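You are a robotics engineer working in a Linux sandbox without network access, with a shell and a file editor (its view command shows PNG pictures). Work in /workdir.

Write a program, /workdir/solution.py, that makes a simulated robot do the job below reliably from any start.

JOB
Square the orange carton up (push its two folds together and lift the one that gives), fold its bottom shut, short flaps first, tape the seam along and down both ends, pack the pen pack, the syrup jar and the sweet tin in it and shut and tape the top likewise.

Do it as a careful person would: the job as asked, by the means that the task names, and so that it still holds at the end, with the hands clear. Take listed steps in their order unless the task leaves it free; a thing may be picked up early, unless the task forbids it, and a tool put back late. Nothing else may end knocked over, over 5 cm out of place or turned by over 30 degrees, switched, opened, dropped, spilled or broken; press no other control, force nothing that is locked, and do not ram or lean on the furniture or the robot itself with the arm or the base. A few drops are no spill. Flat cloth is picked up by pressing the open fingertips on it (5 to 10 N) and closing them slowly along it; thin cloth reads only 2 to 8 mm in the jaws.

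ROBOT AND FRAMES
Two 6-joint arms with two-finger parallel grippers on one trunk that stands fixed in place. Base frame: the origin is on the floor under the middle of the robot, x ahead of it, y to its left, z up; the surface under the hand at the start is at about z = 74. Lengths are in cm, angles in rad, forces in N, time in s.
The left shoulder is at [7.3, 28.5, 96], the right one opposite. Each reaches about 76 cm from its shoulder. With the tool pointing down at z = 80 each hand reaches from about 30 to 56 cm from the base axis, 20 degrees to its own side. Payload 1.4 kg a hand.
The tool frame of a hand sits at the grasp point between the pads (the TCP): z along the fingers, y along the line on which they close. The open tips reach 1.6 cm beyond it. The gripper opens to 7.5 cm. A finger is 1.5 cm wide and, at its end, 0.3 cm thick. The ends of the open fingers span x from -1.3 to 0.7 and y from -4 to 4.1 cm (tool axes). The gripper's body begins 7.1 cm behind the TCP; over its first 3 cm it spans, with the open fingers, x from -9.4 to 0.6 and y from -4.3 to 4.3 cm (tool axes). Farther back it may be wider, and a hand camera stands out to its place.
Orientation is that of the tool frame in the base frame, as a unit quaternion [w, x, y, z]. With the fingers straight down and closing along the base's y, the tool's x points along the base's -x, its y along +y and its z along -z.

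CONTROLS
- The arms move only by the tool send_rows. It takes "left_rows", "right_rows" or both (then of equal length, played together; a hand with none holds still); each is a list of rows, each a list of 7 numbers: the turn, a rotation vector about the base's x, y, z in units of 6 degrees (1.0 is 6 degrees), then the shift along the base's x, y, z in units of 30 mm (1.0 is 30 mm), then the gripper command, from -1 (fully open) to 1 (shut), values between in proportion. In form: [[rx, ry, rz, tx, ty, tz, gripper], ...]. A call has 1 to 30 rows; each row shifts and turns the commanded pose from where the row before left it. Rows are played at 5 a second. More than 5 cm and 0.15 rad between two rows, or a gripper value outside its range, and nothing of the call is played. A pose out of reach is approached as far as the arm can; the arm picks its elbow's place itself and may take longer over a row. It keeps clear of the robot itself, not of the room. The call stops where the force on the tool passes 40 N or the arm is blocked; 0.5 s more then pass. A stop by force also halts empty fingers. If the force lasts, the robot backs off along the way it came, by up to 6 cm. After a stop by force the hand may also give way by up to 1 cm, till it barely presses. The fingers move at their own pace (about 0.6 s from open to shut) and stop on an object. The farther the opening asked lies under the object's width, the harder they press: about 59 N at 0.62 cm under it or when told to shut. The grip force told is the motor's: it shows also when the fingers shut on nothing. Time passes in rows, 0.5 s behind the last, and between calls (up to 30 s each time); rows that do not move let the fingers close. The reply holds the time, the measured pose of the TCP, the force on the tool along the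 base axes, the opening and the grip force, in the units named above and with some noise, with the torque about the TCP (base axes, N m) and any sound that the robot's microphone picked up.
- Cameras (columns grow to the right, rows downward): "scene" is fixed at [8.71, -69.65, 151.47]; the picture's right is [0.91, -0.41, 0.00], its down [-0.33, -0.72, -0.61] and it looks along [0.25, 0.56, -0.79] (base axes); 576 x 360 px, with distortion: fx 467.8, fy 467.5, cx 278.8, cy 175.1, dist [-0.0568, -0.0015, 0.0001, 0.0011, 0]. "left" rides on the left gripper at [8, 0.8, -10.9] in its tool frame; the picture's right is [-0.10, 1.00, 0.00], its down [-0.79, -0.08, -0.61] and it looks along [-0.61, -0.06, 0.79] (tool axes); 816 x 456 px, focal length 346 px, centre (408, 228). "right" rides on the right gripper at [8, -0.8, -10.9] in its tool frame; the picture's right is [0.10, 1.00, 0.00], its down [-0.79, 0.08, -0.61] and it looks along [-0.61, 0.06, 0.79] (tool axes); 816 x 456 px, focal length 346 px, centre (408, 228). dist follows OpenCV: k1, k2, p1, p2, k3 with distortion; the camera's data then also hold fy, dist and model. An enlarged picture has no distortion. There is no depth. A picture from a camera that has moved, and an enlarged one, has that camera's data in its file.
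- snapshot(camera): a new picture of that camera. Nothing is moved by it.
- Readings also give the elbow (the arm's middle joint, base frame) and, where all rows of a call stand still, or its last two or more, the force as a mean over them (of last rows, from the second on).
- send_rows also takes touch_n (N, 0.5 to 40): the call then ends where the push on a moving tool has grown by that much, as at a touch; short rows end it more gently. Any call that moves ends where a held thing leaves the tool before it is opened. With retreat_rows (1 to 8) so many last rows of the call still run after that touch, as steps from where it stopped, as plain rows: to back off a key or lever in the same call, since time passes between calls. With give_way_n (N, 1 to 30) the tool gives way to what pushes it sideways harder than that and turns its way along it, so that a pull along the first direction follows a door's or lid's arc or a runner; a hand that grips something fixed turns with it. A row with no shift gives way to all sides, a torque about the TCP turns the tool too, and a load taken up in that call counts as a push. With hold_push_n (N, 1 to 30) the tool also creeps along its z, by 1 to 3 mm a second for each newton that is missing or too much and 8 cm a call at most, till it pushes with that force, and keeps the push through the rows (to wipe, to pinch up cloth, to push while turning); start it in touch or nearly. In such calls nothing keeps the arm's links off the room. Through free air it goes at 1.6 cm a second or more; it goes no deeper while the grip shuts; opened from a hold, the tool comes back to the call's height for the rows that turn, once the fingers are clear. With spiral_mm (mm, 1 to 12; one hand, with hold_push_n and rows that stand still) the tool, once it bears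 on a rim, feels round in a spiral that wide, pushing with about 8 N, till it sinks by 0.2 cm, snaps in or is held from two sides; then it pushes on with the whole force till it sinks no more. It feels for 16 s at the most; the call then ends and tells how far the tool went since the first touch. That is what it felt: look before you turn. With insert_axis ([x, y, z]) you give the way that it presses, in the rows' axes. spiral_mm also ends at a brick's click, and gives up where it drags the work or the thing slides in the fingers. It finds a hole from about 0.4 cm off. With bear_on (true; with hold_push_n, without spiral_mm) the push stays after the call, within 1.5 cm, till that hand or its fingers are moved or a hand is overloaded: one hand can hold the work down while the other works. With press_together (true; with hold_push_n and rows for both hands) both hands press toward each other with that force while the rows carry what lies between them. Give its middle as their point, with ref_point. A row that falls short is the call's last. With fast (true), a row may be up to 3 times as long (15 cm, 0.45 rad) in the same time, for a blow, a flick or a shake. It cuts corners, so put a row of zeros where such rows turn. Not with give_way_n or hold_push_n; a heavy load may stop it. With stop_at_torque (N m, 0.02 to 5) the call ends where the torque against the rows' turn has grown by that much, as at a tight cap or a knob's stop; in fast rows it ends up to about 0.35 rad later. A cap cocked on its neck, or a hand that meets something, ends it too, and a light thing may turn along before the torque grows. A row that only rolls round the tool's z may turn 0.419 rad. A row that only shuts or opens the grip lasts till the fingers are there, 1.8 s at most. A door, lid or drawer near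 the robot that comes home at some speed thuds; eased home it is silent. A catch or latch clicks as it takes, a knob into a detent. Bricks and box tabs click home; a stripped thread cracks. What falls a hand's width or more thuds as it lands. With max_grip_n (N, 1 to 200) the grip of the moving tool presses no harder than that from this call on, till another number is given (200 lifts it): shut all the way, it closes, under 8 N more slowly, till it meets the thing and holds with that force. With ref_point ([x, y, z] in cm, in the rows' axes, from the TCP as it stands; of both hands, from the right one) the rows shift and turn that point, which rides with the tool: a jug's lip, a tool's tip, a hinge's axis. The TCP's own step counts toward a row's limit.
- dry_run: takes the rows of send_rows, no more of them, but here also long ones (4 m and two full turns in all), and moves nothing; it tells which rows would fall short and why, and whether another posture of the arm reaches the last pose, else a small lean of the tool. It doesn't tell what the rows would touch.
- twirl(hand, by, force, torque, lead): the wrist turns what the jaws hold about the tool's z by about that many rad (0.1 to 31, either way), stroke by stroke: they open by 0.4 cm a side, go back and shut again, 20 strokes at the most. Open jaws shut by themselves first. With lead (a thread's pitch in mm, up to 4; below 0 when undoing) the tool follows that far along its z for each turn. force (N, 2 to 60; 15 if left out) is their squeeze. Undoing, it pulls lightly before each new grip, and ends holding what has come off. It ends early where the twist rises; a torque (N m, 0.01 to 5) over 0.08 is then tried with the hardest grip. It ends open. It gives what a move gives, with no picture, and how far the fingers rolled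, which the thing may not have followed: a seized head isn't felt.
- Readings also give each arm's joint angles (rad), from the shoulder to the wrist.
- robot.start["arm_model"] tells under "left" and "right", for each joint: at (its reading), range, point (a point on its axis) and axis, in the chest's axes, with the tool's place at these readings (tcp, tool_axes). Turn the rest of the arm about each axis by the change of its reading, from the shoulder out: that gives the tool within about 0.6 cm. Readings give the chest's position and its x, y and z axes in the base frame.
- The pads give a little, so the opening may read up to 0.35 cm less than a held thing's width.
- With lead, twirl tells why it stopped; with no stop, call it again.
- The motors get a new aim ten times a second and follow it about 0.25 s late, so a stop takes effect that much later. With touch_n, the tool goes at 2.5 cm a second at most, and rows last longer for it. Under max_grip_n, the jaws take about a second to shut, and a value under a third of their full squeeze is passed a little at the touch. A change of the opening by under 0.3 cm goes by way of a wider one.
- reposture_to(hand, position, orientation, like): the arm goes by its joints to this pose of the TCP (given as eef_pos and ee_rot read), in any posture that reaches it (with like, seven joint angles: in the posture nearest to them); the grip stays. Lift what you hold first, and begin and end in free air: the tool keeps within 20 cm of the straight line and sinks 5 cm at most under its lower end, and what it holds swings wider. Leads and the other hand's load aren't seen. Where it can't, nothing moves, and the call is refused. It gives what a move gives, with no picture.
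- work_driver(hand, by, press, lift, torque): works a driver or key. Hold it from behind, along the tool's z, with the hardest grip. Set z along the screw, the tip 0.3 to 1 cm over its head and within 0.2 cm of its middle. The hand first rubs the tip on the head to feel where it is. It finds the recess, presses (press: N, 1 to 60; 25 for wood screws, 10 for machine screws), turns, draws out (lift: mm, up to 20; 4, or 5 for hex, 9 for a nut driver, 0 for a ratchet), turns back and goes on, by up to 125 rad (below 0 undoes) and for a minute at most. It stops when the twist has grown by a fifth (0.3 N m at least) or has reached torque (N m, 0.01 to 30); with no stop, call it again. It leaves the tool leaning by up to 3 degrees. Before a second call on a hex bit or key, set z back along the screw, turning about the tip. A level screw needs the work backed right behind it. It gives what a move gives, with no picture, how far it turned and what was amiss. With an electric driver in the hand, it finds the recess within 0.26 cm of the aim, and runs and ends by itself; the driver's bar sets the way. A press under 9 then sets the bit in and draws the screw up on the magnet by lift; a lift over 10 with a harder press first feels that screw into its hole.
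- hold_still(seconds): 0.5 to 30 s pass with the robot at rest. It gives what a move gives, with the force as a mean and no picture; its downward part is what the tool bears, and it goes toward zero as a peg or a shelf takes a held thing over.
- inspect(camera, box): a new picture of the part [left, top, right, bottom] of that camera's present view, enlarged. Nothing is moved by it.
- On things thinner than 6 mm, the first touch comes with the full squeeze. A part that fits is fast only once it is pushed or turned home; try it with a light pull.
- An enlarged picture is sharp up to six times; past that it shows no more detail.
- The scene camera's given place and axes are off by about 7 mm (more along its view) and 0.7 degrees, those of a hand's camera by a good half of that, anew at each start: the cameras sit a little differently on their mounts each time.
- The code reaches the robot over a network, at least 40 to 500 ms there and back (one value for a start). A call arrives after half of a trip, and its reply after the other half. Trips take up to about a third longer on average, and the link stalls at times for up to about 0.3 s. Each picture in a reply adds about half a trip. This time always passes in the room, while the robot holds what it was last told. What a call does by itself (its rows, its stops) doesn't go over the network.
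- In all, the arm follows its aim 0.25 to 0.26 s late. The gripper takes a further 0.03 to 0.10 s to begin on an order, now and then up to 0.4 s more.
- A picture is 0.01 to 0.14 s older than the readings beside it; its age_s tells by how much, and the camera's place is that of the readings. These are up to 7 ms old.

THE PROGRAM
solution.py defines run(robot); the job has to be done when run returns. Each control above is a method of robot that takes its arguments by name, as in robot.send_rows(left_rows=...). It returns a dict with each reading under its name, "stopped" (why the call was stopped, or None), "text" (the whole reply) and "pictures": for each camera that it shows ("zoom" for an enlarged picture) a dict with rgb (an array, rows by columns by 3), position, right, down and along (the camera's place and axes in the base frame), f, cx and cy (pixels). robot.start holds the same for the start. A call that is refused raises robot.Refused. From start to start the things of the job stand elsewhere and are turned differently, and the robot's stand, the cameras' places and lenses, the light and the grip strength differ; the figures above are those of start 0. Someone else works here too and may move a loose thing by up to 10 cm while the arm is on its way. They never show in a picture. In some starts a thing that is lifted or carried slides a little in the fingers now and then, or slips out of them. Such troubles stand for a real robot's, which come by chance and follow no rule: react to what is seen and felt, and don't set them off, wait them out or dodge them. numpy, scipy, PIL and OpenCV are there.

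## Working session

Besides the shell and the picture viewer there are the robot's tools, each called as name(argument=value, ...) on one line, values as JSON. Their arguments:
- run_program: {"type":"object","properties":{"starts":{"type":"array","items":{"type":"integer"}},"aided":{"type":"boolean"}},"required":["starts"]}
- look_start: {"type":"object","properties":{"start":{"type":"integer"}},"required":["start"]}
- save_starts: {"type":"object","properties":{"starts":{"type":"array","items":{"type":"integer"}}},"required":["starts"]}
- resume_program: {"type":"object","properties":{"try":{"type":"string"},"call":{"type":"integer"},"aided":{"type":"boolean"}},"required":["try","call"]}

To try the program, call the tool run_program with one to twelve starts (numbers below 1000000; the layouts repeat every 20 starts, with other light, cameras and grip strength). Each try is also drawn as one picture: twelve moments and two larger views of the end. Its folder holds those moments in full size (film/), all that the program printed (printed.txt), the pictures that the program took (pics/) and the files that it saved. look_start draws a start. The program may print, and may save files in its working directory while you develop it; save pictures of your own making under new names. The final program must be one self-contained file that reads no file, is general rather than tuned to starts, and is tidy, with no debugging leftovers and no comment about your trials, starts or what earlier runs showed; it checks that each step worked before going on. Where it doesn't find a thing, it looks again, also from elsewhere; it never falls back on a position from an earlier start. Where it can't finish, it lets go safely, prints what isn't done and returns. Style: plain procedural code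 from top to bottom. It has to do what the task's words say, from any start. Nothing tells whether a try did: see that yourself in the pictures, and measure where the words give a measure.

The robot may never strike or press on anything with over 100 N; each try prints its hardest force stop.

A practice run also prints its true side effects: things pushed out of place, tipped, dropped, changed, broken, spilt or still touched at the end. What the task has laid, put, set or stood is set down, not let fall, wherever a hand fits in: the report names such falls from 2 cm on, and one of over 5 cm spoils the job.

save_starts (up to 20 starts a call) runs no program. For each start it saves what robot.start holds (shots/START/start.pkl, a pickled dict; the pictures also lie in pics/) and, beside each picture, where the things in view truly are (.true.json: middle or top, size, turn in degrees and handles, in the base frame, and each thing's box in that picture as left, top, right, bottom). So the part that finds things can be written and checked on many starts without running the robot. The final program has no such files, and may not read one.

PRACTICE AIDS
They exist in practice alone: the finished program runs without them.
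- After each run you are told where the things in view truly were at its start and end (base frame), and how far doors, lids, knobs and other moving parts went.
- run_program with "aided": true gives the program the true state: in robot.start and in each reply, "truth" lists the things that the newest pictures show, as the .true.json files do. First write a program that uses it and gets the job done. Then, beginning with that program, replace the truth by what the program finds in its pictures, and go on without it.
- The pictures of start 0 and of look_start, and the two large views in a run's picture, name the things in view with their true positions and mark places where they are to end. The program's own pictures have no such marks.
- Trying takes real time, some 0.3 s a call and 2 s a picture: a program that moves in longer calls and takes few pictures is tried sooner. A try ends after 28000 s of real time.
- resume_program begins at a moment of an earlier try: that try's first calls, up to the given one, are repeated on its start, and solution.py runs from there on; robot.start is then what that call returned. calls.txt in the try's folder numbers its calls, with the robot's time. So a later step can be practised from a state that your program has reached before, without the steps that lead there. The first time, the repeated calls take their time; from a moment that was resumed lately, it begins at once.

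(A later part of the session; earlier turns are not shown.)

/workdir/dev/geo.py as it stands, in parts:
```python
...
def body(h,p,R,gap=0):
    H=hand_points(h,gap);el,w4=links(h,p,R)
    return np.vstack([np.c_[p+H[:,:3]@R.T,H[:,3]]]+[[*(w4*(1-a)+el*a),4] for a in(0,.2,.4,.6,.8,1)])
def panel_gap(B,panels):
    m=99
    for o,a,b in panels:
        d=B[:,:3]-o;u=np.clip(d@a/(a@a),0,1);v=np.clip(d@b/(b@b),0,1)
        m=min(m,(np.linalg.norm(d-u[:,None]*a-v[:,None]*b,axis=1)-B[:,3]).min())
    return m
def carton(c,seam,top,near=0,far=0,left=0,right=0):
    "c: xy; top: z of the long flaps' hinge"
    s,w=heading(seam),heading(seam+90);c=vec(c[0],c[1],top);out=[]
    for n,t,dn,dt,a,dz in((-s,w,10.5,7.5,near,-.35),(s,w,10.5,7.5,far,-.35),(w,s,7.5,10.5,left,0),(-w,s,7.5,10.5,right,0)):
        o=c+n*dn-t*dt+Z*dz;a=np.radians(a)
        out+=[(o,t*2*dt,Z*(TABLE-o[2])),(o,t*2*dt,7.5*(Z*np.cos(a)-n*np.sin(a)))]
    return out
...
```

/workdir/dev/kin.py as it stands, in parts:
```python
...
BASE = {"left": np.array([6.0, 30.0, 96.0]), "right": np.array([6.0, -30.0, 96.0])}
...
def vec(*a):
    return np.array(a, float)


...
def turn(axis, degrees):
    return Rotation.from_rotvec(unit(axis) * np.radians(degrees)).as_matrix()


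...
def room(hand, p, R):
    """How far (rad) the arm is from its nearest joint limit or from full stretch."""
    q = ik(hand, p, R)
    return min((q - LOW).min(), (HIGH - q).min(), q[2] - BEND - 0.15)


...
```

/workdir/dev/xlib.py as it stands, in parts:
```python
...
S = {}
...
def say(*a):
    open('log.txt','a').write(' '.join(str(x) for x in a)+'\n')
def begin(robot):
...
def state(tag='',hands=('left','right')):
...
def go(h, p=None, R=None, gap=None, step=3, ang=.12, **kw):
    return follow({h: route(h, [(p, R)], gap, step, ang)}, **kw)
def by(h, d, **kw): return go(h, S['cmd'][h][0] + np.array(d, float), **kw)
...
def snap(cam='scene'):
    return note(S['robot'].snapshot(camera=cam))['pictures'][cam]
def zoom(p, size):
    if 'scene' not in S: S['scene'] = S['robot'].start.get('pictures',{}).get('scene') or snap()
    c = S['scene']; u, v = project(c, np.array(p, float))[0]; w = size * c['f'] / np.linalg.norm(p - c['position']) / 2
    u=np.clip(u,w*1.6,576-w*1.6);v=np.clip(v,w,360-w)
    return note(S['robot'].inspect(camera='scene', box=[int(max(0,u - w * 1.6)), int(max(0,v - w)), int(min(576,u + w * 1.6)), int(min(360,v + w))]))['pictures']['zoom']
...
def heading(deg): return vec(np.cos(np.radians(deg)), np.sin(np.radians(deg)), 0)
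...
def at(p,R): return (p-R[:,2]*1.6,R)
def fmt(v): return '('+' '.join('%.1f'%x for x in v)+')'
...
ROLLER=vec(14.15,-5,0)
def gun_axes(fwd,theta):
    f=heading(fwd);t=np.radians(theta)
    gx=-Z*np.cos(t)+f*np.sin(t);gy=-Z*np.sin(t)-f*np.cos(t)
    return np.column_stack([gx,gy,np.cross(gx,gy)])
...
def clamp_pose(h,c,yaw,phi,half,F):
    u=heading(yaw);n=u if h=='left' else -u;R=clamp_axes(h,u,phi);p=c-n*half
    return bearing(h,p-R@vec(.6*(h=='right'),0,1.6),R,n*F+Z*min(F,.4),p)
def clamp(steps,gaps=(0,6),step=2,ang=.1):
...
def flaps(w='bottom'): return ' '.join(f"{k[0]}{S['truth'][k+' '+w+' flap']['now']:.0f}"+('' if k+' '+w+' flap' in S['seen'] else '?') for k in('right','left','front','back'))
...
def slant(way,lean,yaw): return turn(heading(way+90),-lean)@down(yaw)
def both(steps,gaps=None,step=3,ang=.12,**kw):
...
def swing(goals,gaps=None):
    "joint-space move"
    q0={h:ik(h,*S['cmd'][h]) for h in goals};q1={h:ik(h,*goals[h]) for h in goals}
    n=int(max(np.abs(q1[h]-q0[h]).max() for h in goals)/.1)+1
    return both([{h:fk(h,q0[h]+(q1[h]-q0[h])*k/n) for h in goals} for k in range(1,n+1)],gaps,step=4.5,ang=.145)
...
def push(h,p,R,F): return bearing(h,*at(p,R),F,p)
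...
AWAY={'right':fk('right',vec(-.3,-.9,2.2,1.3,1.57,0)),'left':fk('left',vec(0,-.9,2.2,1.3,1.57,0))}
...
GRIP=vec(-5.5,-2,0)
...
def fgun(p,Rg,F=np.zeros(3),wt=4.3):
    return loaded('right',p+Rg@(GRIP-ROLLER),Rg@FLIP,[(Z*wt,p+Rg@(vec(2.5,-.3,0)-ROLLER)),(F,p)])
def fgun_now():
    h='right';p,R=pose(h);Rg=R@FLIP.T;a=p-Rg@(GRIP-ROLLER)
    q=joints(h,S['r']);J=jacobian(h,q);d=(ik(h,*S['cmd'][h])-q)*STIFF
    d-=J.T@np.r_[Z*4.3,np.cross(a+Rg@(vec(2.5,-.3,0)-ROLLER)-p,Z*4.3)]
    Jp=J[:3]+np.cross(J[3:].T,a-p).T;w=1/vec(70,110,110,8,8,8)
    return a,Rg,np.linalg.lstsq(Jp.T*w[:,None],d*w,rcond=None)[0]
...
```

View /workdir/v/a.png

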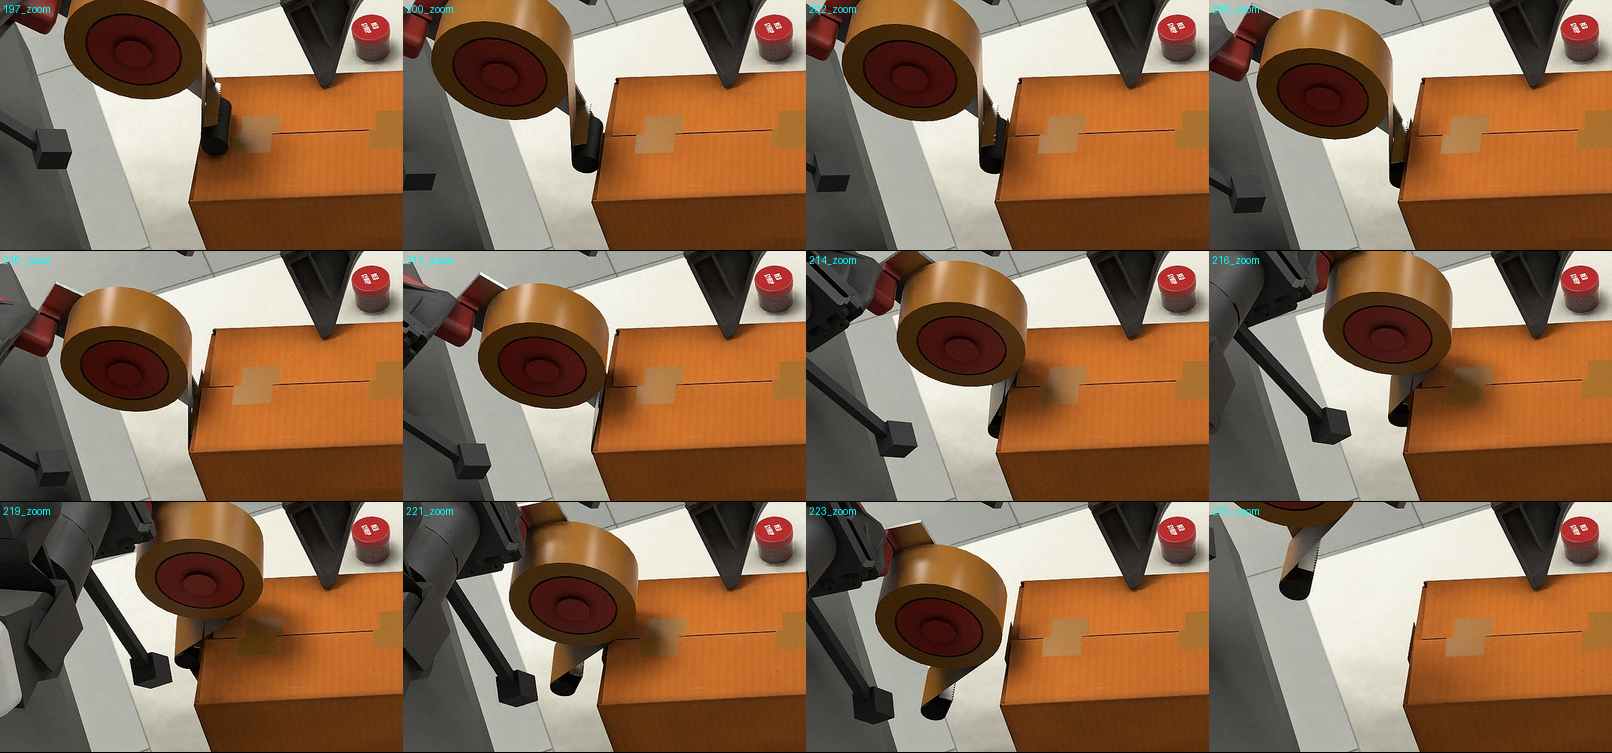

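```bash
cd /workdir && ./mk 46 144 <<'E'
def run(robot):
    begin(robot);c=vec(40.4,4.2,93.1);yaw=-22;s=heading(yaw);w=heading(yaw+90);R=slant(yaw,30,yaw);h='right';ROLLER[0]+=.55
    def G(a,z,th,fs=0,fz=0): return {h:fgun(c+s*a+Z*z,gun_axes(yaw+180,th),s*fs+Z*fz)}
    def do(tag,*pts,step=1,z=False):
        both([G(*p) for p in pts],step=step);a,Rg,F=fgun_now();M=turn(Z,yaw);say(S['n'],tag,fmt((a-c)@M),fmt(F@M),S['r'].get('heard',''));z and zoom(c-s*4,24)
    do('corner',(11.6,-.5,-8,-1.5),(11.6,1,-8,-1),(11.6,2.5,-8),(9,2.5,-8))
    do('top',(9,1.2,-8),(9,1.2,-8,0,-3))
    do('top',(9,1.2,-8,0,-7))
    for a in(8,7,6): do('top',(a,1.2,-8,0,-7))
    L='left';R2=slant(yaw-60,50,yaw+15)
    both([{L:at(c-s*a+Z*z+w*b,R)} for a,z,b in((5,0,0),(5.5,2,1),(7,2,8))])
    swing({L:at(c+s*1+w*7+Z*3,R2)},{L:0})
    both([{L:push(L,c+s*1+w*5.5+Z*z,R2,-Z*F)} for z,F in((2,0),(0,0),(0,18))],step=1)
    for a in range(5,-1,-1): do('top',(a,1.2,-8,0,-7),z=a in(5,4,3))
    do('top',(-4,1.2,-15,-.5,-7),(-9.3,1.2,-20,-.5,-7),z=1)
    do('tilt',(-9.3,1.2,-20,0,-3),(-9.3,1.2,-48,0,-3))
    do('round',(-9.5,1.2,-48),(-10,1.8,-48),(-12.4,1.6,-48),(-12.6,-1,-48))
    do('press',(-11.85,-1.3,-48,2))
    do('press',(-11.85,-1.3,-48,6))
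    for z in(-2,-3,-4,-5,-6): do('down',(-11.85,z,-48,6))
    do('ease',(-11.85,-6,-48))
    for a in(13,14,15,16,17,18): do('off',(-a,-6,-40))
    do('off',(-18,10,-15),z=1);say(S['truth']['red tape gun']);a,Rg,F=fgun_now();say(a-Rg@vec(14.15,-5,0))
    swing({h:fgun(vec(40,-35,95),gun_axes(130,-15))})
    both([{L:at(c+s*1+w*5.5+Z*6,R2)}])
    swing({L:at(c-s*16+Z*3,slant(yaw,20,yaw))},{L:7.5});snap('left')
E
```

```text
(no output)
```

resume_program(try="046_start18", call=144, aided=true)

```text
start 18: the program ran to its end; ended at 305 s after 42 calls; force stops 0; side effects: kit gun is still touched; picture: runs/048_start18/film.png
truly, at the start (base frame, cm): orange carton middle [33.8, -3.1, 74.2], turned -76.0 degrees; pen pack middle [52.5, 2.1, 75.1], turned -57.0 degrees; orange carton inside top [29.0, -4.3, 81.8], turned -76.0 degrees; syrup jar middle [55.7, 31.8, 75.9], turned -92.0 degrees; sweet tin middle [44.6, 18.7, 75.4], turned 117.0 degrees; orange carton back wall middle [37.5, -17.7, 75.1], turned to 178.0 degrees (shut 90.0, open 0.0); orange carton back bottom flap middle [28.4, -20.0, 75.1], turned to 0.0 degrees (shut 90.0, open 0.0); orange carton front bottom flap middle [24.7, -5.4, 74.2], turned to 0.0 degrees (shut 90.0, open 0.0); orange carton left wall middle [33.1, -0.2, 74.8], turned to 2.0 degrees (shut 90.0, open 0.0); orange carton left bottom flap middle [24.3, -2.4, 74.8], turned to 0.0 degrees (shut 90.0, open 0.0); orange carton right wall middle [38.2, -20.6, 74.4], turned to 2.0 degrees (shut 90.0, open 0.0); orange carton right bottom flap middle [29.5, -22.8, 74.4], turned to -0.0 degrees (shut 90.0, open 0.0); orange carton back top flap middle [46.6, -15.4, 75.1], turned to 0.0 degrees (shut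 90.0, open 0.0); orange carton front top flap middle [42.9, -0.8, 74.2], turned to 0.0 degrees (shut 90.0, open 0.0); orange carton left top flap middle [41.8, 2.0, 74.8], turned to 0.0 degrees (shut 90.0, open 0.0); orange carton right top flap middle [46.9, -18.4, 74.4], turned to -0.0 degrees (shut 90.0, open 0.0)
truly, at the end (base frame, cm): orange carton middle [43.4, 11.1, 87.1], turned 158.0 degrees; pen pack middle [56.0, 3.0, 75.1], turned -85.0 degrees; orange carton inside top [40.6, 4.0, 92.1], turned 158.0 degrees; syrup jar middle [55.7, 31.8, 75.9], turned -92.0 degrees; sweet tin middle [44.6, 18.7, 75.4], turned 117.0 degrees; red tape gun middle [40.8, -35.4, 109.4], turned -40.0 degrees; orange carton right bottom flap middle [33.8, 6.6, 92.3], turned to 90.8 degrees (shut 90.0, open 0.0); orange carton right wall middle [30.4, 8.1, 87.1], turned to 87.5 degrees (shut 90.0, open 0.0); orange carton back bottom flap middle [38.5, 0.7, 92.7], turned to 90.0 degrees (shut 90.0, open 0.0); orange carton front bottom flap middle [42.0, 7.6, 92.7], turned to 90.4 degrees (shut 90.0, open 0.0); orange carton right top flap middle [30.4, 8.1, 78.2], turned to 0.1 degrees (shut 90.0, open 0.0); orange carton back wall middle [37.1, -2.9, 87.1], turned to 92.5 degrees (shut 90.0, open 0.0); orange carton left bottom flap middle [46.7, 1.7, 92.1], turned to 93.6 degrees (shut 90.0, open 0.0); orange carton back top flap middle [37.1, -2.8, 77.8], turned to 0.7 degrees (shut 90.0, open 0.0); orange carton front top flap middle [43.5, 11.2, 77.8], turned to -0.8 degrees (shut 90.0, open 0.0); orange carton left wall middle [50.2, 0.1, 87.1], turned to 87.5 degrees (shut 90.0, open 0.0)
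truly, parts that move: orange carton back wall turns from 90 (shut) to 0 (open) degrees: 178 at the start, 92.5 to 178 on the way, 92.5 at the end; orange carton back bottom flap turns from 90 (shut) to 0 (open) degrees: 0 at the start, 0 to 90.4 on the way, 90 at the end; orange carton front bottom flap turns from 90 (shut) to 0 (open) degrees: 0 at the start, 0 to 90.4 on the way, 90.4 at the end; orange carton left wall turns from 90 (shut) to 0 (open) degrees: 2 at the start, 2 to 87.5 on the way, 87.5 at the end; orange carton left bottom flap turns from 90 (shut) to 0 (open) degrees: 0 at the start, 0 to 93.7 on the way, 93.6 at the end; orange carton right wall turns from 90 (shut) to 0 (open) degrees: 2 at the start, 2 to 87.5 on the way, 87.5 at the end; orange carton right bottom flap turns from 90 (shut) to 0 (open) degrees: -0 at the start, -0 to 90.9 on the way, 90.8 at the end; orange carton back top flap turns from 90 (shut) to 0 (open) degrees: 0 at the start, 0 to 1.4 on the way, 0.7 at the end
```

```bash
cd /workdir && ./lg && ./sheet - 3 0 30 .8
```

```text
145 corner (9.4 -0.3 2.4) (-0.1 -0.1 0.7) 
146 top (9.4 0.1 1.0) (-0.2 -0.6 -2.4) rip
147 top (9.4 -0.1 0.8) (-0.2 -0.7 -6.0) 
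148 top (8.9 -0.2 0.9) (-0.4 0.1 -6.5) rip
149 top (8.1 -0.3 0.9) (-0.6 -0.0 -6.2) 
150 top (7.1 -0.3 0.9) (-0.7 -0.2 -5.9) rip
154 top (6.0 -0.3 0.9) (-0.6 -0.2 -6.1) 
156 top (5.0 -0.3 0.9) (-0.6 -0.2 -6.3) rip
158 top (4.1 -0.3 0.9) (-0.7 -0.0 -6.3) 
160 top (3.2 -0.3 0.9) (-0.8 0.0 -6.2) rip
161 top (2.1 -0.3 0.9) (-0.8 -0.2 -6.1) 
162 top (1.2 -0.2 1.0) (-0.7 -0.1 -6.3) rip
163 top (-8.9 -0.2 1.2) (-0.7 -0.2 -6.6) rip, rip, rip
165 tilt (-9.4 -0.1 1.4) (0.0 0.1 -2.2) 
166 round (-12.4 0.0 -0.4) (-0.4 -0.2 -0.0) 
167 press (-12.1 -0.0 -0.8) (3.0 1.6 -1.2) 
168 press (-11.7 -0.1 -0.9) (5.8 0.4 -0.0) rip
169 down (-11.7 -0.1 -1.3) (6.1 0.7 -0.5) 
170 down (-11.8 0.1 -2.1) (6.6 1.0 -1.0) rip
171 down (-11.8 0.1 -3.1) (6.6 1.0 -1.1) 
172 down (-11.8 0.1 -4.1) (6.6 1.0 -1.1) rip
173 down (-11.8 0.1 -5.1) (6.8 1.2 -1.3) 
174 ease (-12.2 0.4 -5.3) (1.0 1.1 -1.5) 
175 off (-13.0 -0.0 -6.0) (-0.3 -0.2 -0.1) 
176 off (-13.8 0.1 -5.7) (-0.6 -0.7 0.2) 
177 off (-14.8 -0.0 -5.9) (-0.5 -0.7 0.1) 
178 off (-15.9 -0.1 -5.9) (-0.1 -0.2 -0.0) 
179 off (-16.7 0.0 -5.8) (-0.9 -1.3 0.7) 
180 off (-17.7 -0.1 -5.8) (-0.5 -0.6 0.3) 
181 off (-17.9 0.1 10.2) (-0.2 0.0 -0.4) snap
{'name': 'red tape gun', 'centre': [24.4, 10.6, 117.8], 'size': [30.7, 12.5, 5.8], 'yaw': -24.0, 'tilt': 89, 'foot_top_z': [101.2, 134.3], 'handles': [[20.4, 12.3, 126.3]]}
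[ 24.8  10.5 118.3]
186 305.3 s snapshot
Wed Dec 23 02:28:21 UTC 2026
/workdir/runs/048_start18 6
```

View /workdir/v/a.png

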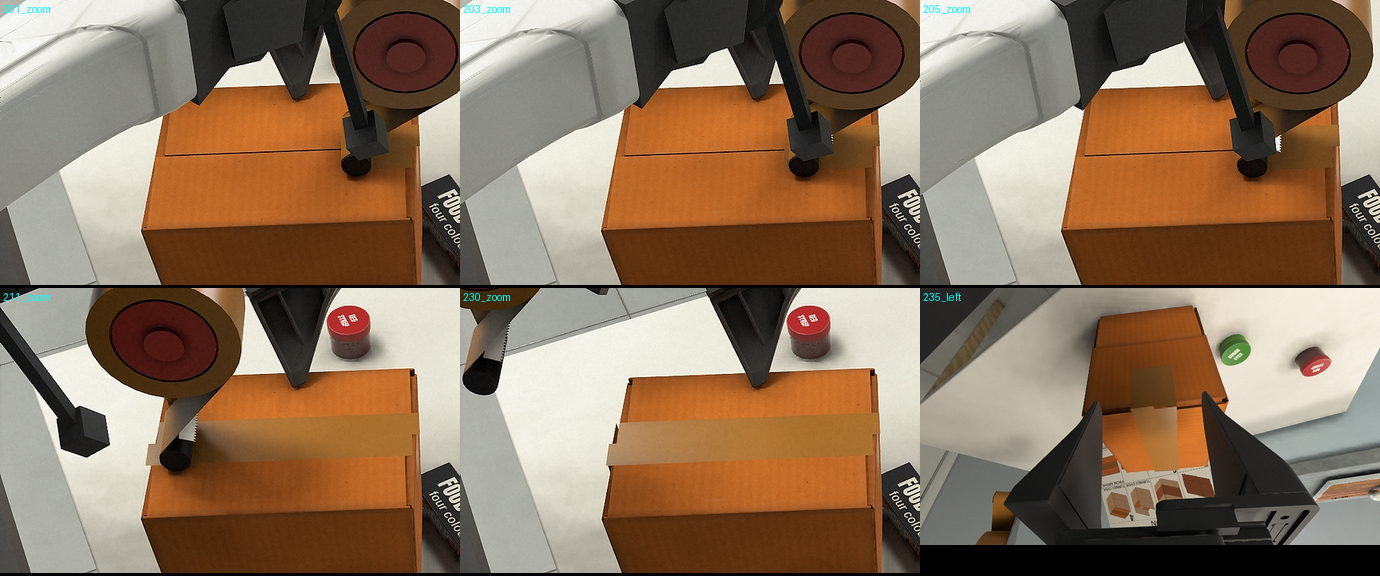

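```bash
cd /workdir && ./mk 48 173 <<'E'
def run(robot):
    begin(robot);c=vec(40.4,4.2,93.1);yaw=-22;s=heading(yaw);w=heading(yaw+90);R=slant(yaw,30,yaw);h='right';ROLLER[0]+=.55
    def G(a,z,th,fs=0,fz=0): return {h:fgun(c+s*a+Z*z,gun_axes(yaw+180,th),s*fs+Z*fz)}
    def do(tag,*pts,step=1,z=False):
        both([G(*p) for p in pts],step=step);a,Rg,F=fgun_now();M=turn(Z,yaw);say(S['n'],tag,fmt((a-c)@M),fmt(F@M),S['r'].get('heard',''));z and zoom(c-s*4,24)
    L='left';R2=slant(yaw-60,50,yaw+15)
    do('ease',(-11.85,-6,-48))
    for t in(-48,-35,-25,-15,-5,5,12): do(f'tilt{t}',(-14.5-max(0,t+15)*.12,-6,t))
    for a in(18,20): do('off',(-a,-6,12))
    do('off',(-18,10,-15))
    R1=turn(Z,45);r1=vec(35,-50,76.9)+R1@(ROLLER-GRIP)
    both([{L:at(c+s*1+w*5.5+Z*6,R2)}])
    swing({h:fgun(vec(40,-30,100),gun_axes(130,-15))})
    swing({h:fgun(r1+Z*12,R1)})
    both([{h:fgun(r1+Z*3,R1)},{h:fgun(r1,R1)},{h:fgun(r1,R1,wt=0)}],step=1);go(h,gap=7.5);by(h,Z*12);snap();say(S['truth']['red tape gun'])
    u=yaw-90;c[2]=83.5
    for z0,z1 in((83.5,84.8),(84.8,83.6)):
        c[2]=z0
        swing({h:clamp_pose(h,c+Z*5,u,260,14,0) for h in BASE},{'left':0,'right':6})
        clamp([(c,u,238,11,0),(c,u,238,7.9,0),(c,u,238,7.9,6)],step=1);snap();state()
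        st=[]
        for k in range(0,11):
            a=np.radians(9*k);c[2]=74+1.5+(z0-74)*np.cos(a)+(z1-74)*np.sin(a);st.append((c.copy(),u,238+9*k,7.9,6))
        clamp(st[:6]);snap();state('half');clamp(st[6:]);snap();state('turned');c[2]=z1-.3
        clamp([(c,u,328,7.9,6),(c,u,328,7.9,0),(c,u,320,12,0)],step=.8);snap();state(flaps('top'))
    swing({'right':AWAY['right']},{'right':7.5});zoom(c,40);state(flaps('top'))
E
```

```text
(no output)
```

resume_program(try="048_start18", call=173, aided=true)

```text
start 18: the program ran to its end; ended at 367 s after 40 calls; force stops 0; side effects: none; picture: runs/049_start18/film.png
truly, at the start (base frame, cm): orange carton middle [33.8, -3.1, 74.2], turned -76.0 degrees; pen pack middle [52.5, 2.1, 75.1], turned -57.0 degrees; orange carton inside top [29.0, -4.3, 81.8], turned -76.0 degrees; syrup jar middle [55.7, 31.8, 75.9], turned -92.0 degrees; sweet tin middle [44.6, 18.7, 75.4], turned 117.0 degrees; orange carton back wall middle [37.5, -17.7, 75.1], turned to 178.0 degrees (shut 90.0, open 0.0); orange carton back bottom flap middle [28.4, -20.0, 75.1], turned to 0.0 degrees (shut 90.0, open 0.0); orange carton front bottom flap middle [24.7, -5.4, 74.2], turned to 0.0 degrees (shut 90.0, open 0.0); orange carton left wall middle [33.1, -0.2, 74.8], turned to 2.0 degrees (shut 90.0, open 0.0); orange carton left bottom flap middle [24.3, -2.4, 74.8], turned to 0.0 degrees (shut 90.0, open 0.0); orange carton right wall middle [38.2, -20.6, 74.4], turned to 2.0 degrees (shut 90.0, open 0.0); orange carton right bottom flap middle [29.5, -22.8, 74.4], turned to -0.0 degrees (shut 90.0, open 0.0); orange carton back top flap middle [46.6, -15.4, 75.1], turned to 0.0 degrees (shut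 90.0, open 0.0); orange carton front top flap middle [42.9, -0.8, 74.2], turned to 0.0 degrees (shut 90.0, open 0.0); orange carton left top flap middle [41.8, 2.0, 74.8], turned to 0.0 degrees (shut 90.0, open 0.0); orange carton right top flap middle [46.9, -18.4, 74.4], turned to -0.0 degrees (shut 90.0, open 0.0)
truly, at the end (base frame, cm): orange carton middle [43.9, 11.6, 80.8], turned -19.0 degrees; pen pack middle [56.5, 3.4, 75.1], turned -87.0 degrees; syrup jar middle [55.7, 31.8, 75.9], turned -92.0 degrees; sweet tin middle [44.6, 18.7, 75.4], turned 117.0 degrees; orange carton front top flap middle [43.0, 11.9, 90.1], turned to -0.6 degrees (shut 90.0, open 0.0); orange carton front bottom flap middle [43.3, 7.8, 75.3], turned to 90.3 degrees (shut 90.0, open 0.0); orange carton left bottom flap middle [35.9, 6.4, 75.0], turned to 91.0 degrees (shut 90.0, open 0.0); orange carton left wall middle [31.7, 7.7, 79.7], turned to 87.5 degrees (shut 90.0, open 0.0); orange carton left top flap middle [30.8, 7.9, 88.6], turned to 0.1 degrees (shut 90.0, open 0.0); orange carton right bottom flap middle [48.7, 1.7, 76.4], turned to 90.2 degrees (shut 90.0, open 0.0); orange carton right wall middle [51.8, 0.8, 82.0], turned to 87.5 degrees (shut 90.0, open 0.0); orange carton right top flap middle [50.9, 1.1, 90.9], turned to 0.1 degrees (shut 90.0, open 0.0); orange carton back bottom flap middle [41.4, 0.3, 75.3], turned to 89.9 degrees (shut 90.0, open 0.0); orange carton back wall middle [39.6, -3.1, 80.8], turned to 92.5 degrees (shut 90.0, open 0.0); orange carton back top flap middle [38.6, -2.7, 90.1], turned to 1.5 degrees (shut 90.0, open 0.0); red tape gun middle [38.1, -44.7, 76.9], turned 46.0 degrees
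truly, parts that move: orange carton back wall turns from 90 (shut) to 0 (open) degrees: 178 at the start, 92.5 to 178 on the way, 92.5 at the end; orange carton back bottom flap turns from 90 (shut) to 0 (open) degrees: 0 at the start, 0 to 90.4 on the way, 89.9 at the end; orange carton front bottom flap turns from 90 (shut) to 0 (open) degrees: 0 at the start, 0 to 90.4 on the way, 90.3 at the end; orange carton left wall turns from 90 (shut) to 0 (open) degrees: 2 at the start, 2 to 87.5 on the way, 87.5 at the end; orange carton left bottom flap turns from 90 (shut) to 0 (open) degrees: 0 at the start, 0 to 93.7 on the way, 91 at the end; orange carton right wall turns from 90 (shut) to 0 (open) degrees: 2 at the start, 2 to 87.5 on the way, 87.5 at the end; orange carton right bottom flap turns from 90 (shut) to 0 (open) degrees: -0 at the start, -0 to 90.9 on the way, 90.2 at the end; orange carton back top flap turns from 90 (shut) to 0 (open) degrees: 0 at the start, 0 to 3.3 on the way, 1.5 at the end
```

```bash
cd /workdir && ./lg && ./sheet - 4 0 30 .7
```

```text
174 ease (-12.2 0.3 -5.3) (1.0 1.0 -1.2) 
175 tilt-48 (-14.3 -0.0 -5.7) (-0.6 -0.5 0.0) 
176 tilt-35 (-14.4 -0.0 -6.1) (0.0 0.3 -0.8) 
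177 tilt-25 (-14.6 -0.1 -6.1) (-0.1 0.4 -1.0) 
178 tilt-15 (-15.2 0.6 -5.5) (0.3 -0.5 -0.4) 
179 tilt-5 (-16.4 0.8 -4.8) (0.3 0.6 -2.1) 
180 tilt5 (-17.5 1.2 -3.9) (-0.2 1.6 -3.7) 
181 tilt12 (-18.2 1.6 -3.2) (-0.8 2.5 -4.9) 
182 off (-18.2 1.6 -3.2) (-1.3 3.6 -6.1) 
183 off (-19.9 1.8 -3.5) (-1.0 2.2 -4.8) 
184 off (-18.0 0.2 10.3) (0.1 -0.2 -0.2) snap
{'name': 'red tape gun', 'centre': [38.1, -44.7, 76.9], 'size': [30.7, 12.5, 5.8], 'yaw': 46.0, 'tilt': 0, 'foot_top_z': [74.0, 79.8], 'handles': [[32.8, -52.6, 76.9]]}
room [np.float64(0.6), np.float64(0.28)]
196  L(43.0 12.6 84.6) F(-1.1 -6.0 0.2)  R(36.5 -3.9 84.9) F(2.3 5.8 0.1) g6.0 bb=90 bt=1 fb=90 lb=94 rb=91 rw=88 C(43.4 11.4 87.2)159,90
room [np.float64(0.64), np.float64(0.43)]
198 half L(43.2 12.6 90.4) F(-2.3 -4.4 1.5)  R(37.2 -4.2 91.3) F(2.1 5.7 0.8) g6.0 bb=90 bt=1 fb=90 lb=94 rb=91 rw=88 C(46.0 10.7 91.2)153,84
room [np.float64(0.64), np.float64(0.3)]
200 turned L(43.3 12.6 87.6) F(-1.8 -6.1 0.1)  R(37.9 -4.6 87.1) F(3.3 6.8 0.9) g6.0 bb=90 bt=1 fb=90 ft=-1 lb=93 rb=91 rw=88 C(46.7 10.5 85.3)61,86
room [np.float64(0.64), np.float64(0.3)]
202 r0 l0? f-1 b1 L(44.8 16.3 85.7) F(0.4 0.5 0.7)  R(36.5 -8.2 85.3) F(1.3 0.6 0.3) g6.0 bb=90 bt=1 fb=90 ft=-1 lb=92 rb=90 rw=88 C(47.4 10.2 84.9)-110,93
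room [np.float64(0.56), np.float64(0.29)]
205  L(43.1 12.6 85.8) F(-1.8 -5.3 0.4)  R(36.6 -3.9 86.3) F(3.3 6.6 -0.5) g6.0 bb=90 bt=2 fb=90 ft=-1 lb=92 rb=90 rw=88 C(47.3 10.1 84.9)-109,93
room [np.float64(0.64), np.float64(0.44)]
207 half L(43.2 12.6 90.5) F(-2.4 -4.4 1.4)  R(37.5 -4.3 91.5) F(2.8 6.8 0.0) g6.0 bb=90 bt=2 fb=90 ft=-1 lb=92 rb=90 rw=88 C(46.2 10.2 85.9)-18,87
room [np.float64(0.64), np.float64(0.3)]
209 turned L(43.4 12.6 86.9) F(-1.8 -6.6 -0.4)  R(38.3 -4.7 86.2) F(3.0 7.4 0.6) g6.0 bb=90 bt=3 fb=90 ft=-1 lb=91 rb=90 rw=88 C(43.8 11.4 80.8)-18,89
room [np.float64(0.64), np.float64(0.3)]
211 r0 l0 f-1 b2 L(44.7 16.3 84.5) F(0.0 0.7 0.6)  R(36.5 -8.3 84.1) F(1.9 1.7 -0.2) g6.0 bb=90 bt=2 fb=90 ft=-1 lb=91 rb=90 rw=88 C(43.9 11.6 80.8)-19,90
213 r0 l0 f-1 b2 L(44.7 16.3 84.5) F(-0.0 0.4 0.3)  R(17.8 -33.6 102.0) F(-0.7 -0.4 0.2)  bb=90 bt=2 fb=90 ft=-1 lb=91 rb=90 rw=88 C(43.9 11.6 80.8)-19,90
213 366.5 s inspect
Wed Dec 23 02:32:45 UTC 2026
/workdir/runs/049_start18 10
```

View /workdir/v/a.png

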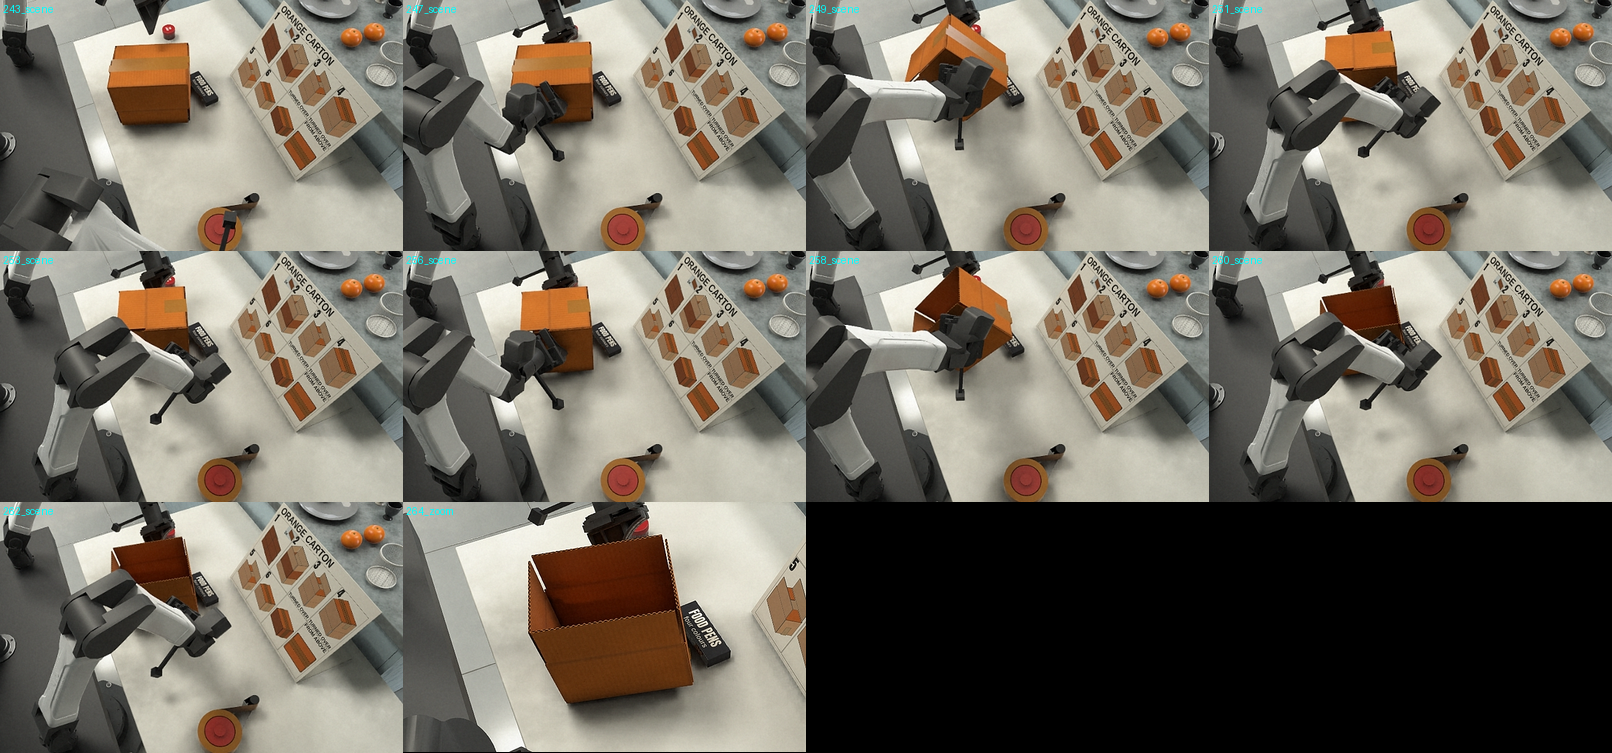

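```bash
cd /workdir
cat dev/top.py | head -30; python3 - <<'E'
import json,glob,numpy as np
for s in range(20):
    T={}
    for f in glob.glob(f'/workdir/shots/{s}/pics/*.true.json'):
        for t in json.load(open(f))['things']: T[t['name']]=t
    o='%2d '%s
    for n in('orange carton inside','pen pack','syrup jar','sweet tin','red tape gun','leaflet'):
        if n not in T: o+=' '*23+'|';continue
        t=T[n];c=np.array((t.get('centre') or t.get('top'))[:2]);y=t['yaw']
        if 'inside' in n: c=c+5*np.array([np.cos(np.radians(y+90)),np.sin(np.radians(y+90))])
        d=c-[6,30 if n in('pen pack','syrup jar','sweet tin') else -30]
        o+=f"{n.split()[-1][:3]} {c[0]:3.0f} {c[1]:3.0f} y{y:4.0f} d{np.linalg.norm(d):3.0f} |"
    print(o)
print(T['pen pack'],T['syrup jar'])
E
```

```text
import json,pickle,numpy as np,cv2
ims=[]
for s in range(20):
    d=pickle.load(open(f'shots/{s}/start.pkl','rb'));p=d['pictures']['scene']
    k=2
    xs=np.arange(100,-10,-1/k);ys=np.arange(70,-130,-1/k)
    P=np.stack(list(np.meshgrid(xs,ys,indexing='ij'))+[np.full((len(xs),len(ys)),74)],-1)
    q=(P-p['position'])@np.array([p['right'],p['down'],p['along']]).T;q=q[...,:2]/q[...,2:];r2=np.minimum((q**2).sum(-1,keepdims=True),2);q=q*(1+p['dist'][0]*r2)*p['f']+[p['cx'],p['cy']]
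    im=cv2.remap(p['rgb'],q[...,0].astype('f4'),q[...,1].astype('f4'),cv2.INTER_LINEAR)
    for x in(20,40,60):
        for y in range(-100,61,20): cv2.circle(im,(int((70-y)*k),int((100-x)*k)),2 if y==0 else 1,(0,0,255),-1)
    cv2.putText(im,str(s),(5,15),0,.5,(0,255,0));ims.append(im)
cv2.imwrite('v/a.png',np.vstack([np.hstack(ims[r*4:r*4+4]) for r in range(5)])[...,::-1])
 0 ins  32 -18 y -90 d 28 |pac  38   0 y  -3 d 44 |jar  19   7 y  12 d 27 |tin  32  18 y  17 d 29 |                       |                       |
 1 ins  41 -15 y-101 d 38 |pac  54   8 y-105 d 52 |jar  54  28 y  59 d 48 |tin  43   5 y-177 d 45 |gun  47 -56 y  23 d 49 |                       |
 2 ins  40 -14 y -76 d 38 |pac  56  26 y -68 d 50 |jar  37  24 y-122 d 32 |tin  41   6 y -42 d 42 |gun  45 -57 y  28 d 47 |lea  68 -10 y -81 d 65 |
 3 ins  36 -14 y -74 d 34 |pac  55  29 y -26 d 49 |jar  38  12 y 105 d 37 |tin  37   2 y  91 d 42 |gun  42 -46 y   2 d 39 |lea  68 -12 y -94 d 64 |
 4 ins  39  -9 y -95 d 39 |pac  38  12 y-137 d 37 |jar  64  18 y -62 d 59 |tin  55  23 y  67 d 49 |                       |                       |
 5 ins  49 -14 y -81 d 46 |pac  61   6 y-178 d 60 |jar  51  20 y 130 d 46 |tin  48   3 y -25 d 50 |gun  48 -56 y -21 d 50 |                       |
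 6 ins  43 -22 y-102 d 38 |pac  59  14 y -83 d 56 |jar  34   9 y  12 d 35 |tin  57  -6 y -74 d 63 |                       |                       |
 7 ins  28 -22 y -70 d 24 |pac  39  -0 y -37 d 45 |jar  27   7 y 147 d 31 |tin  54   9 y 131 d 52 |                       |lea  64 -22 y -97 d 58 |
 8 ins  34 -15 y -88 d 32 |pac  54   6 y 153 d 54 |jar  37   5 y -26 d 40 |tin  34  13 y 158 d 33 |                       |lea  69 -26 y -81 d 63 |
 9 ins  46 -10 y -78 d 45 |pac  53   9 y -11 d 52 |jar  43  26 y 117 d 37 |tin  44  18 y  14 d 40 |                       |                       |
10 ins  36 -21 y-109 d 31 |pac  52  17 y  95 d 47 |jar  52  -2 y 129 d 56 |tin  30   8 y  45 d 32 |                       |                       |
11 ins  43 -13 y -72 d 41 |pac  34  15 y -39 d 32 |jar  37   3 y-159 d 41 |tin  56  10 y -67 d 54 |                       |                       |
12 ins  38 -16 y -87 d 35 |pac  55   4 y  80 d 55 |jar  30   9 y  95 d 32 |tin  38   4 y 136 d 41 |gun  51 -61 y   3 d 55 |lea  71 -28 y -91 d 65 |
13 ins  31 -22 y-111 d 26 |pac  39  20 y   7 d 34 |jar  20  10 y  -8 d 25 |tin  32   3 y  -7 d 37 |                       |                       |
14 ins  36 -17 y -67 d 33 |pac  29  19 y -68 d 25 |jar  31   4 y -83 d 36 |tin  39   6 y-115 d 41 |gun  36 -58 y  19 d 41 |lea  67 -19 y -88 d 62 |
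15 ins  34 -30 y -64 d 28 |pac  52  -5 y -53 d 57 |jar  42   7 y-102 d 43 |tin  31  -5 y  78 d 43 |gun  36 -69 y  18 d 50 |lea  70 -37 y -98 d 65 |
16 ins  35  -9 y -68 d 35 |pac  52   9 y -21 d 51 |jar  51  30 y -62 d 45 |tin  36  10 y-127 d 36 |gun  42 -50 y -15 d 41 |                       |
17 ins  36 -22 y -90 d 31 |pac  49  11 y  77 d 47 |jar  56  -2 y 154 d 60 |tin  34  14 y  78 d 33 |                       |                       |
18 ins  34  -3 y -76 d 39 |pac  52   2 y -57 d 54 |jar  56  32 y -92 d 50 |tin  45  19 y 117 d 40 |                       |                       |
19 ins  34 -25 y -70 d 28 |pac  53  10 y  44 d 51 |jar  43  -8 y-151 d 53 |tin  34   2 y -41 d 39 |gun  40 -67 y  15 d 50 |lea  71 -39 y -83 d 66 |
{'name': 'pen pack', 'centre': [52.9, 9.7, 75.1], 'size': [13.0, 4.5, 2.2], 'yaw': 44.0, 'tilt': 0, 'foot_top_z': [74.0, 76.2], 'box': [134, 223, 247, 293]} {'name': 'syrup jar', 'centre': [43.1, -7.9, 75.9], 'size': [4.8, 4.8, 3.8], 'yaw': -151.0, 'tilt': 0, 'foot_top_z': [74.0, 77.8], 'box': [0, 189, 34, 242]}
```

```bash
cd /workdir && cat > dev/s8.py <<'E'
from geo import *
import itertools
from multiprocessing import Pool
plate=[(vec(-10,-45,92),X*25,Y*90),(vec(-10,-45,88),X*25,Y*90),(vec(0,-80,74),X*90,Y*160)]
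def over(H,n,a,r): return H+r*(Z*np.cos(np.radians(a))+n*np.sin(np.radians(a)))
PL=[((40,1),-26),((43,1),-26),((37,1),-26),((40,4),-26),((40,-2),-26),((40,1),-34),((40,1),-18)]
def job(arg):
    name,h,side,half=arg;out=[]
    for way,lean,yaw in itertools.product(range(-180,180,15),range(20,70,10),range(-180,180,20)):
        m=k=9
        for i,(c,seam) in enumerate(PL):
            R=slant(seam+way,lean,seam+yaw);o=heading(seam+side)
            for top in(92.65,85.3):
                H=vec(*c,top)+o*half
                for p,a in[(over(H,-o,-25,8.5),0),(over(H,-o,-3,6.2),0),(over(H,-o,45,6.2),47),(over(H,-o,90,6),92),(H-Z*1.5+o*.5,-1),(H-Z*1.5+o*3,0)]:
                    P=at(p,R);m=min(m,room(h,*P))
                    if m<.12:break
                    if i==0:
                        B=body(h,*P);k=min(k,panel_gap(B,plate)-1.5,panel_gap(B[np.linalg.norm(B[:,:3]-p,axis=1)>6],carton(c,seam,top,**({'near':90,'far':90} if half<9 else {})|{name:max(a,0)})))
                if m<.12 or k<0:break
            if m<.12 or k<0:break
        else: out.append((min(m*8,k),m,k,way,lean,yaw))
    return name,h,sorted(out)[::-1][:6]
for n,h,o in Pool(2).map(job,[('far','right',0,10.6),('near','left',180,10.6),('left','left',90,7.8),('right','right',-90,7.8)]):
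    print(n,h)
    for x in o: print('  ',np.array(x))
E
cd dev; time python3 s8.py
```

```text
far right
   [  0.48   0.46   0.48  45.    30.   140.  ]
   [ 0.45  0.57  0.45 45.   40.   80.  ]
   [  0.36   0.52   0.36  30.    40.   140.  ]
   [ 0.36  0.44  0.36 75.   40.   80.  ]
   [  0.34   0.77   0.34  45.    40.   120.  ]
   [ 0.29  0.73  0.29 90.   60.   60.  ]
near left
   [  1.6    0.34   1.6  -30.    40.   -60.  ]
   [  1.47   0.36   1.47 -15.    40.   -40.  ]
   [  1.44   0.18   1.49 -15.    50.   -40.  ]
   [  1.21   0.16   1.21 -30.    50.   -60.  ]
   [  1.08   0.47   1.08 -15.    30.   -80.  ]
   [  1.08   0.29   1.08 -30.    40.   -80.  ]
left left
   [  2.19   0.54   2.19 -45.    50.    20.  ]
   [  2.02   0.25   2.56 -60.    60.   -60.  ]
   [  2.02   0.56   2.02 -45.    60.    20.  ]
   [  2.01   0.27   2.01 -45.    30.    80.  ]
   [  1.88   0.56   1.88 -45.    50.    40.  ]
   [  1.87   0.54   1.87 -45.    50.     0.  ]
right right
   [  3.16   0.5    3.16  90.    40.   -20.  ]
   [  3.16   0.41   3.16 105.    50.   140.  ]
   [ 3.13  0.56  3.13 90.   40.    0.  ]
   [ 3.12  0.41  3.12 90.   50.    0.  ]
   [ 3.05  0.47  3.05 90.   50.   40.  ]
   [ 3.03  0.45  3.03 90.   50.   20.  ]
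real	0m10.281s
user	0m15.631s
sys	0m0.135s
```

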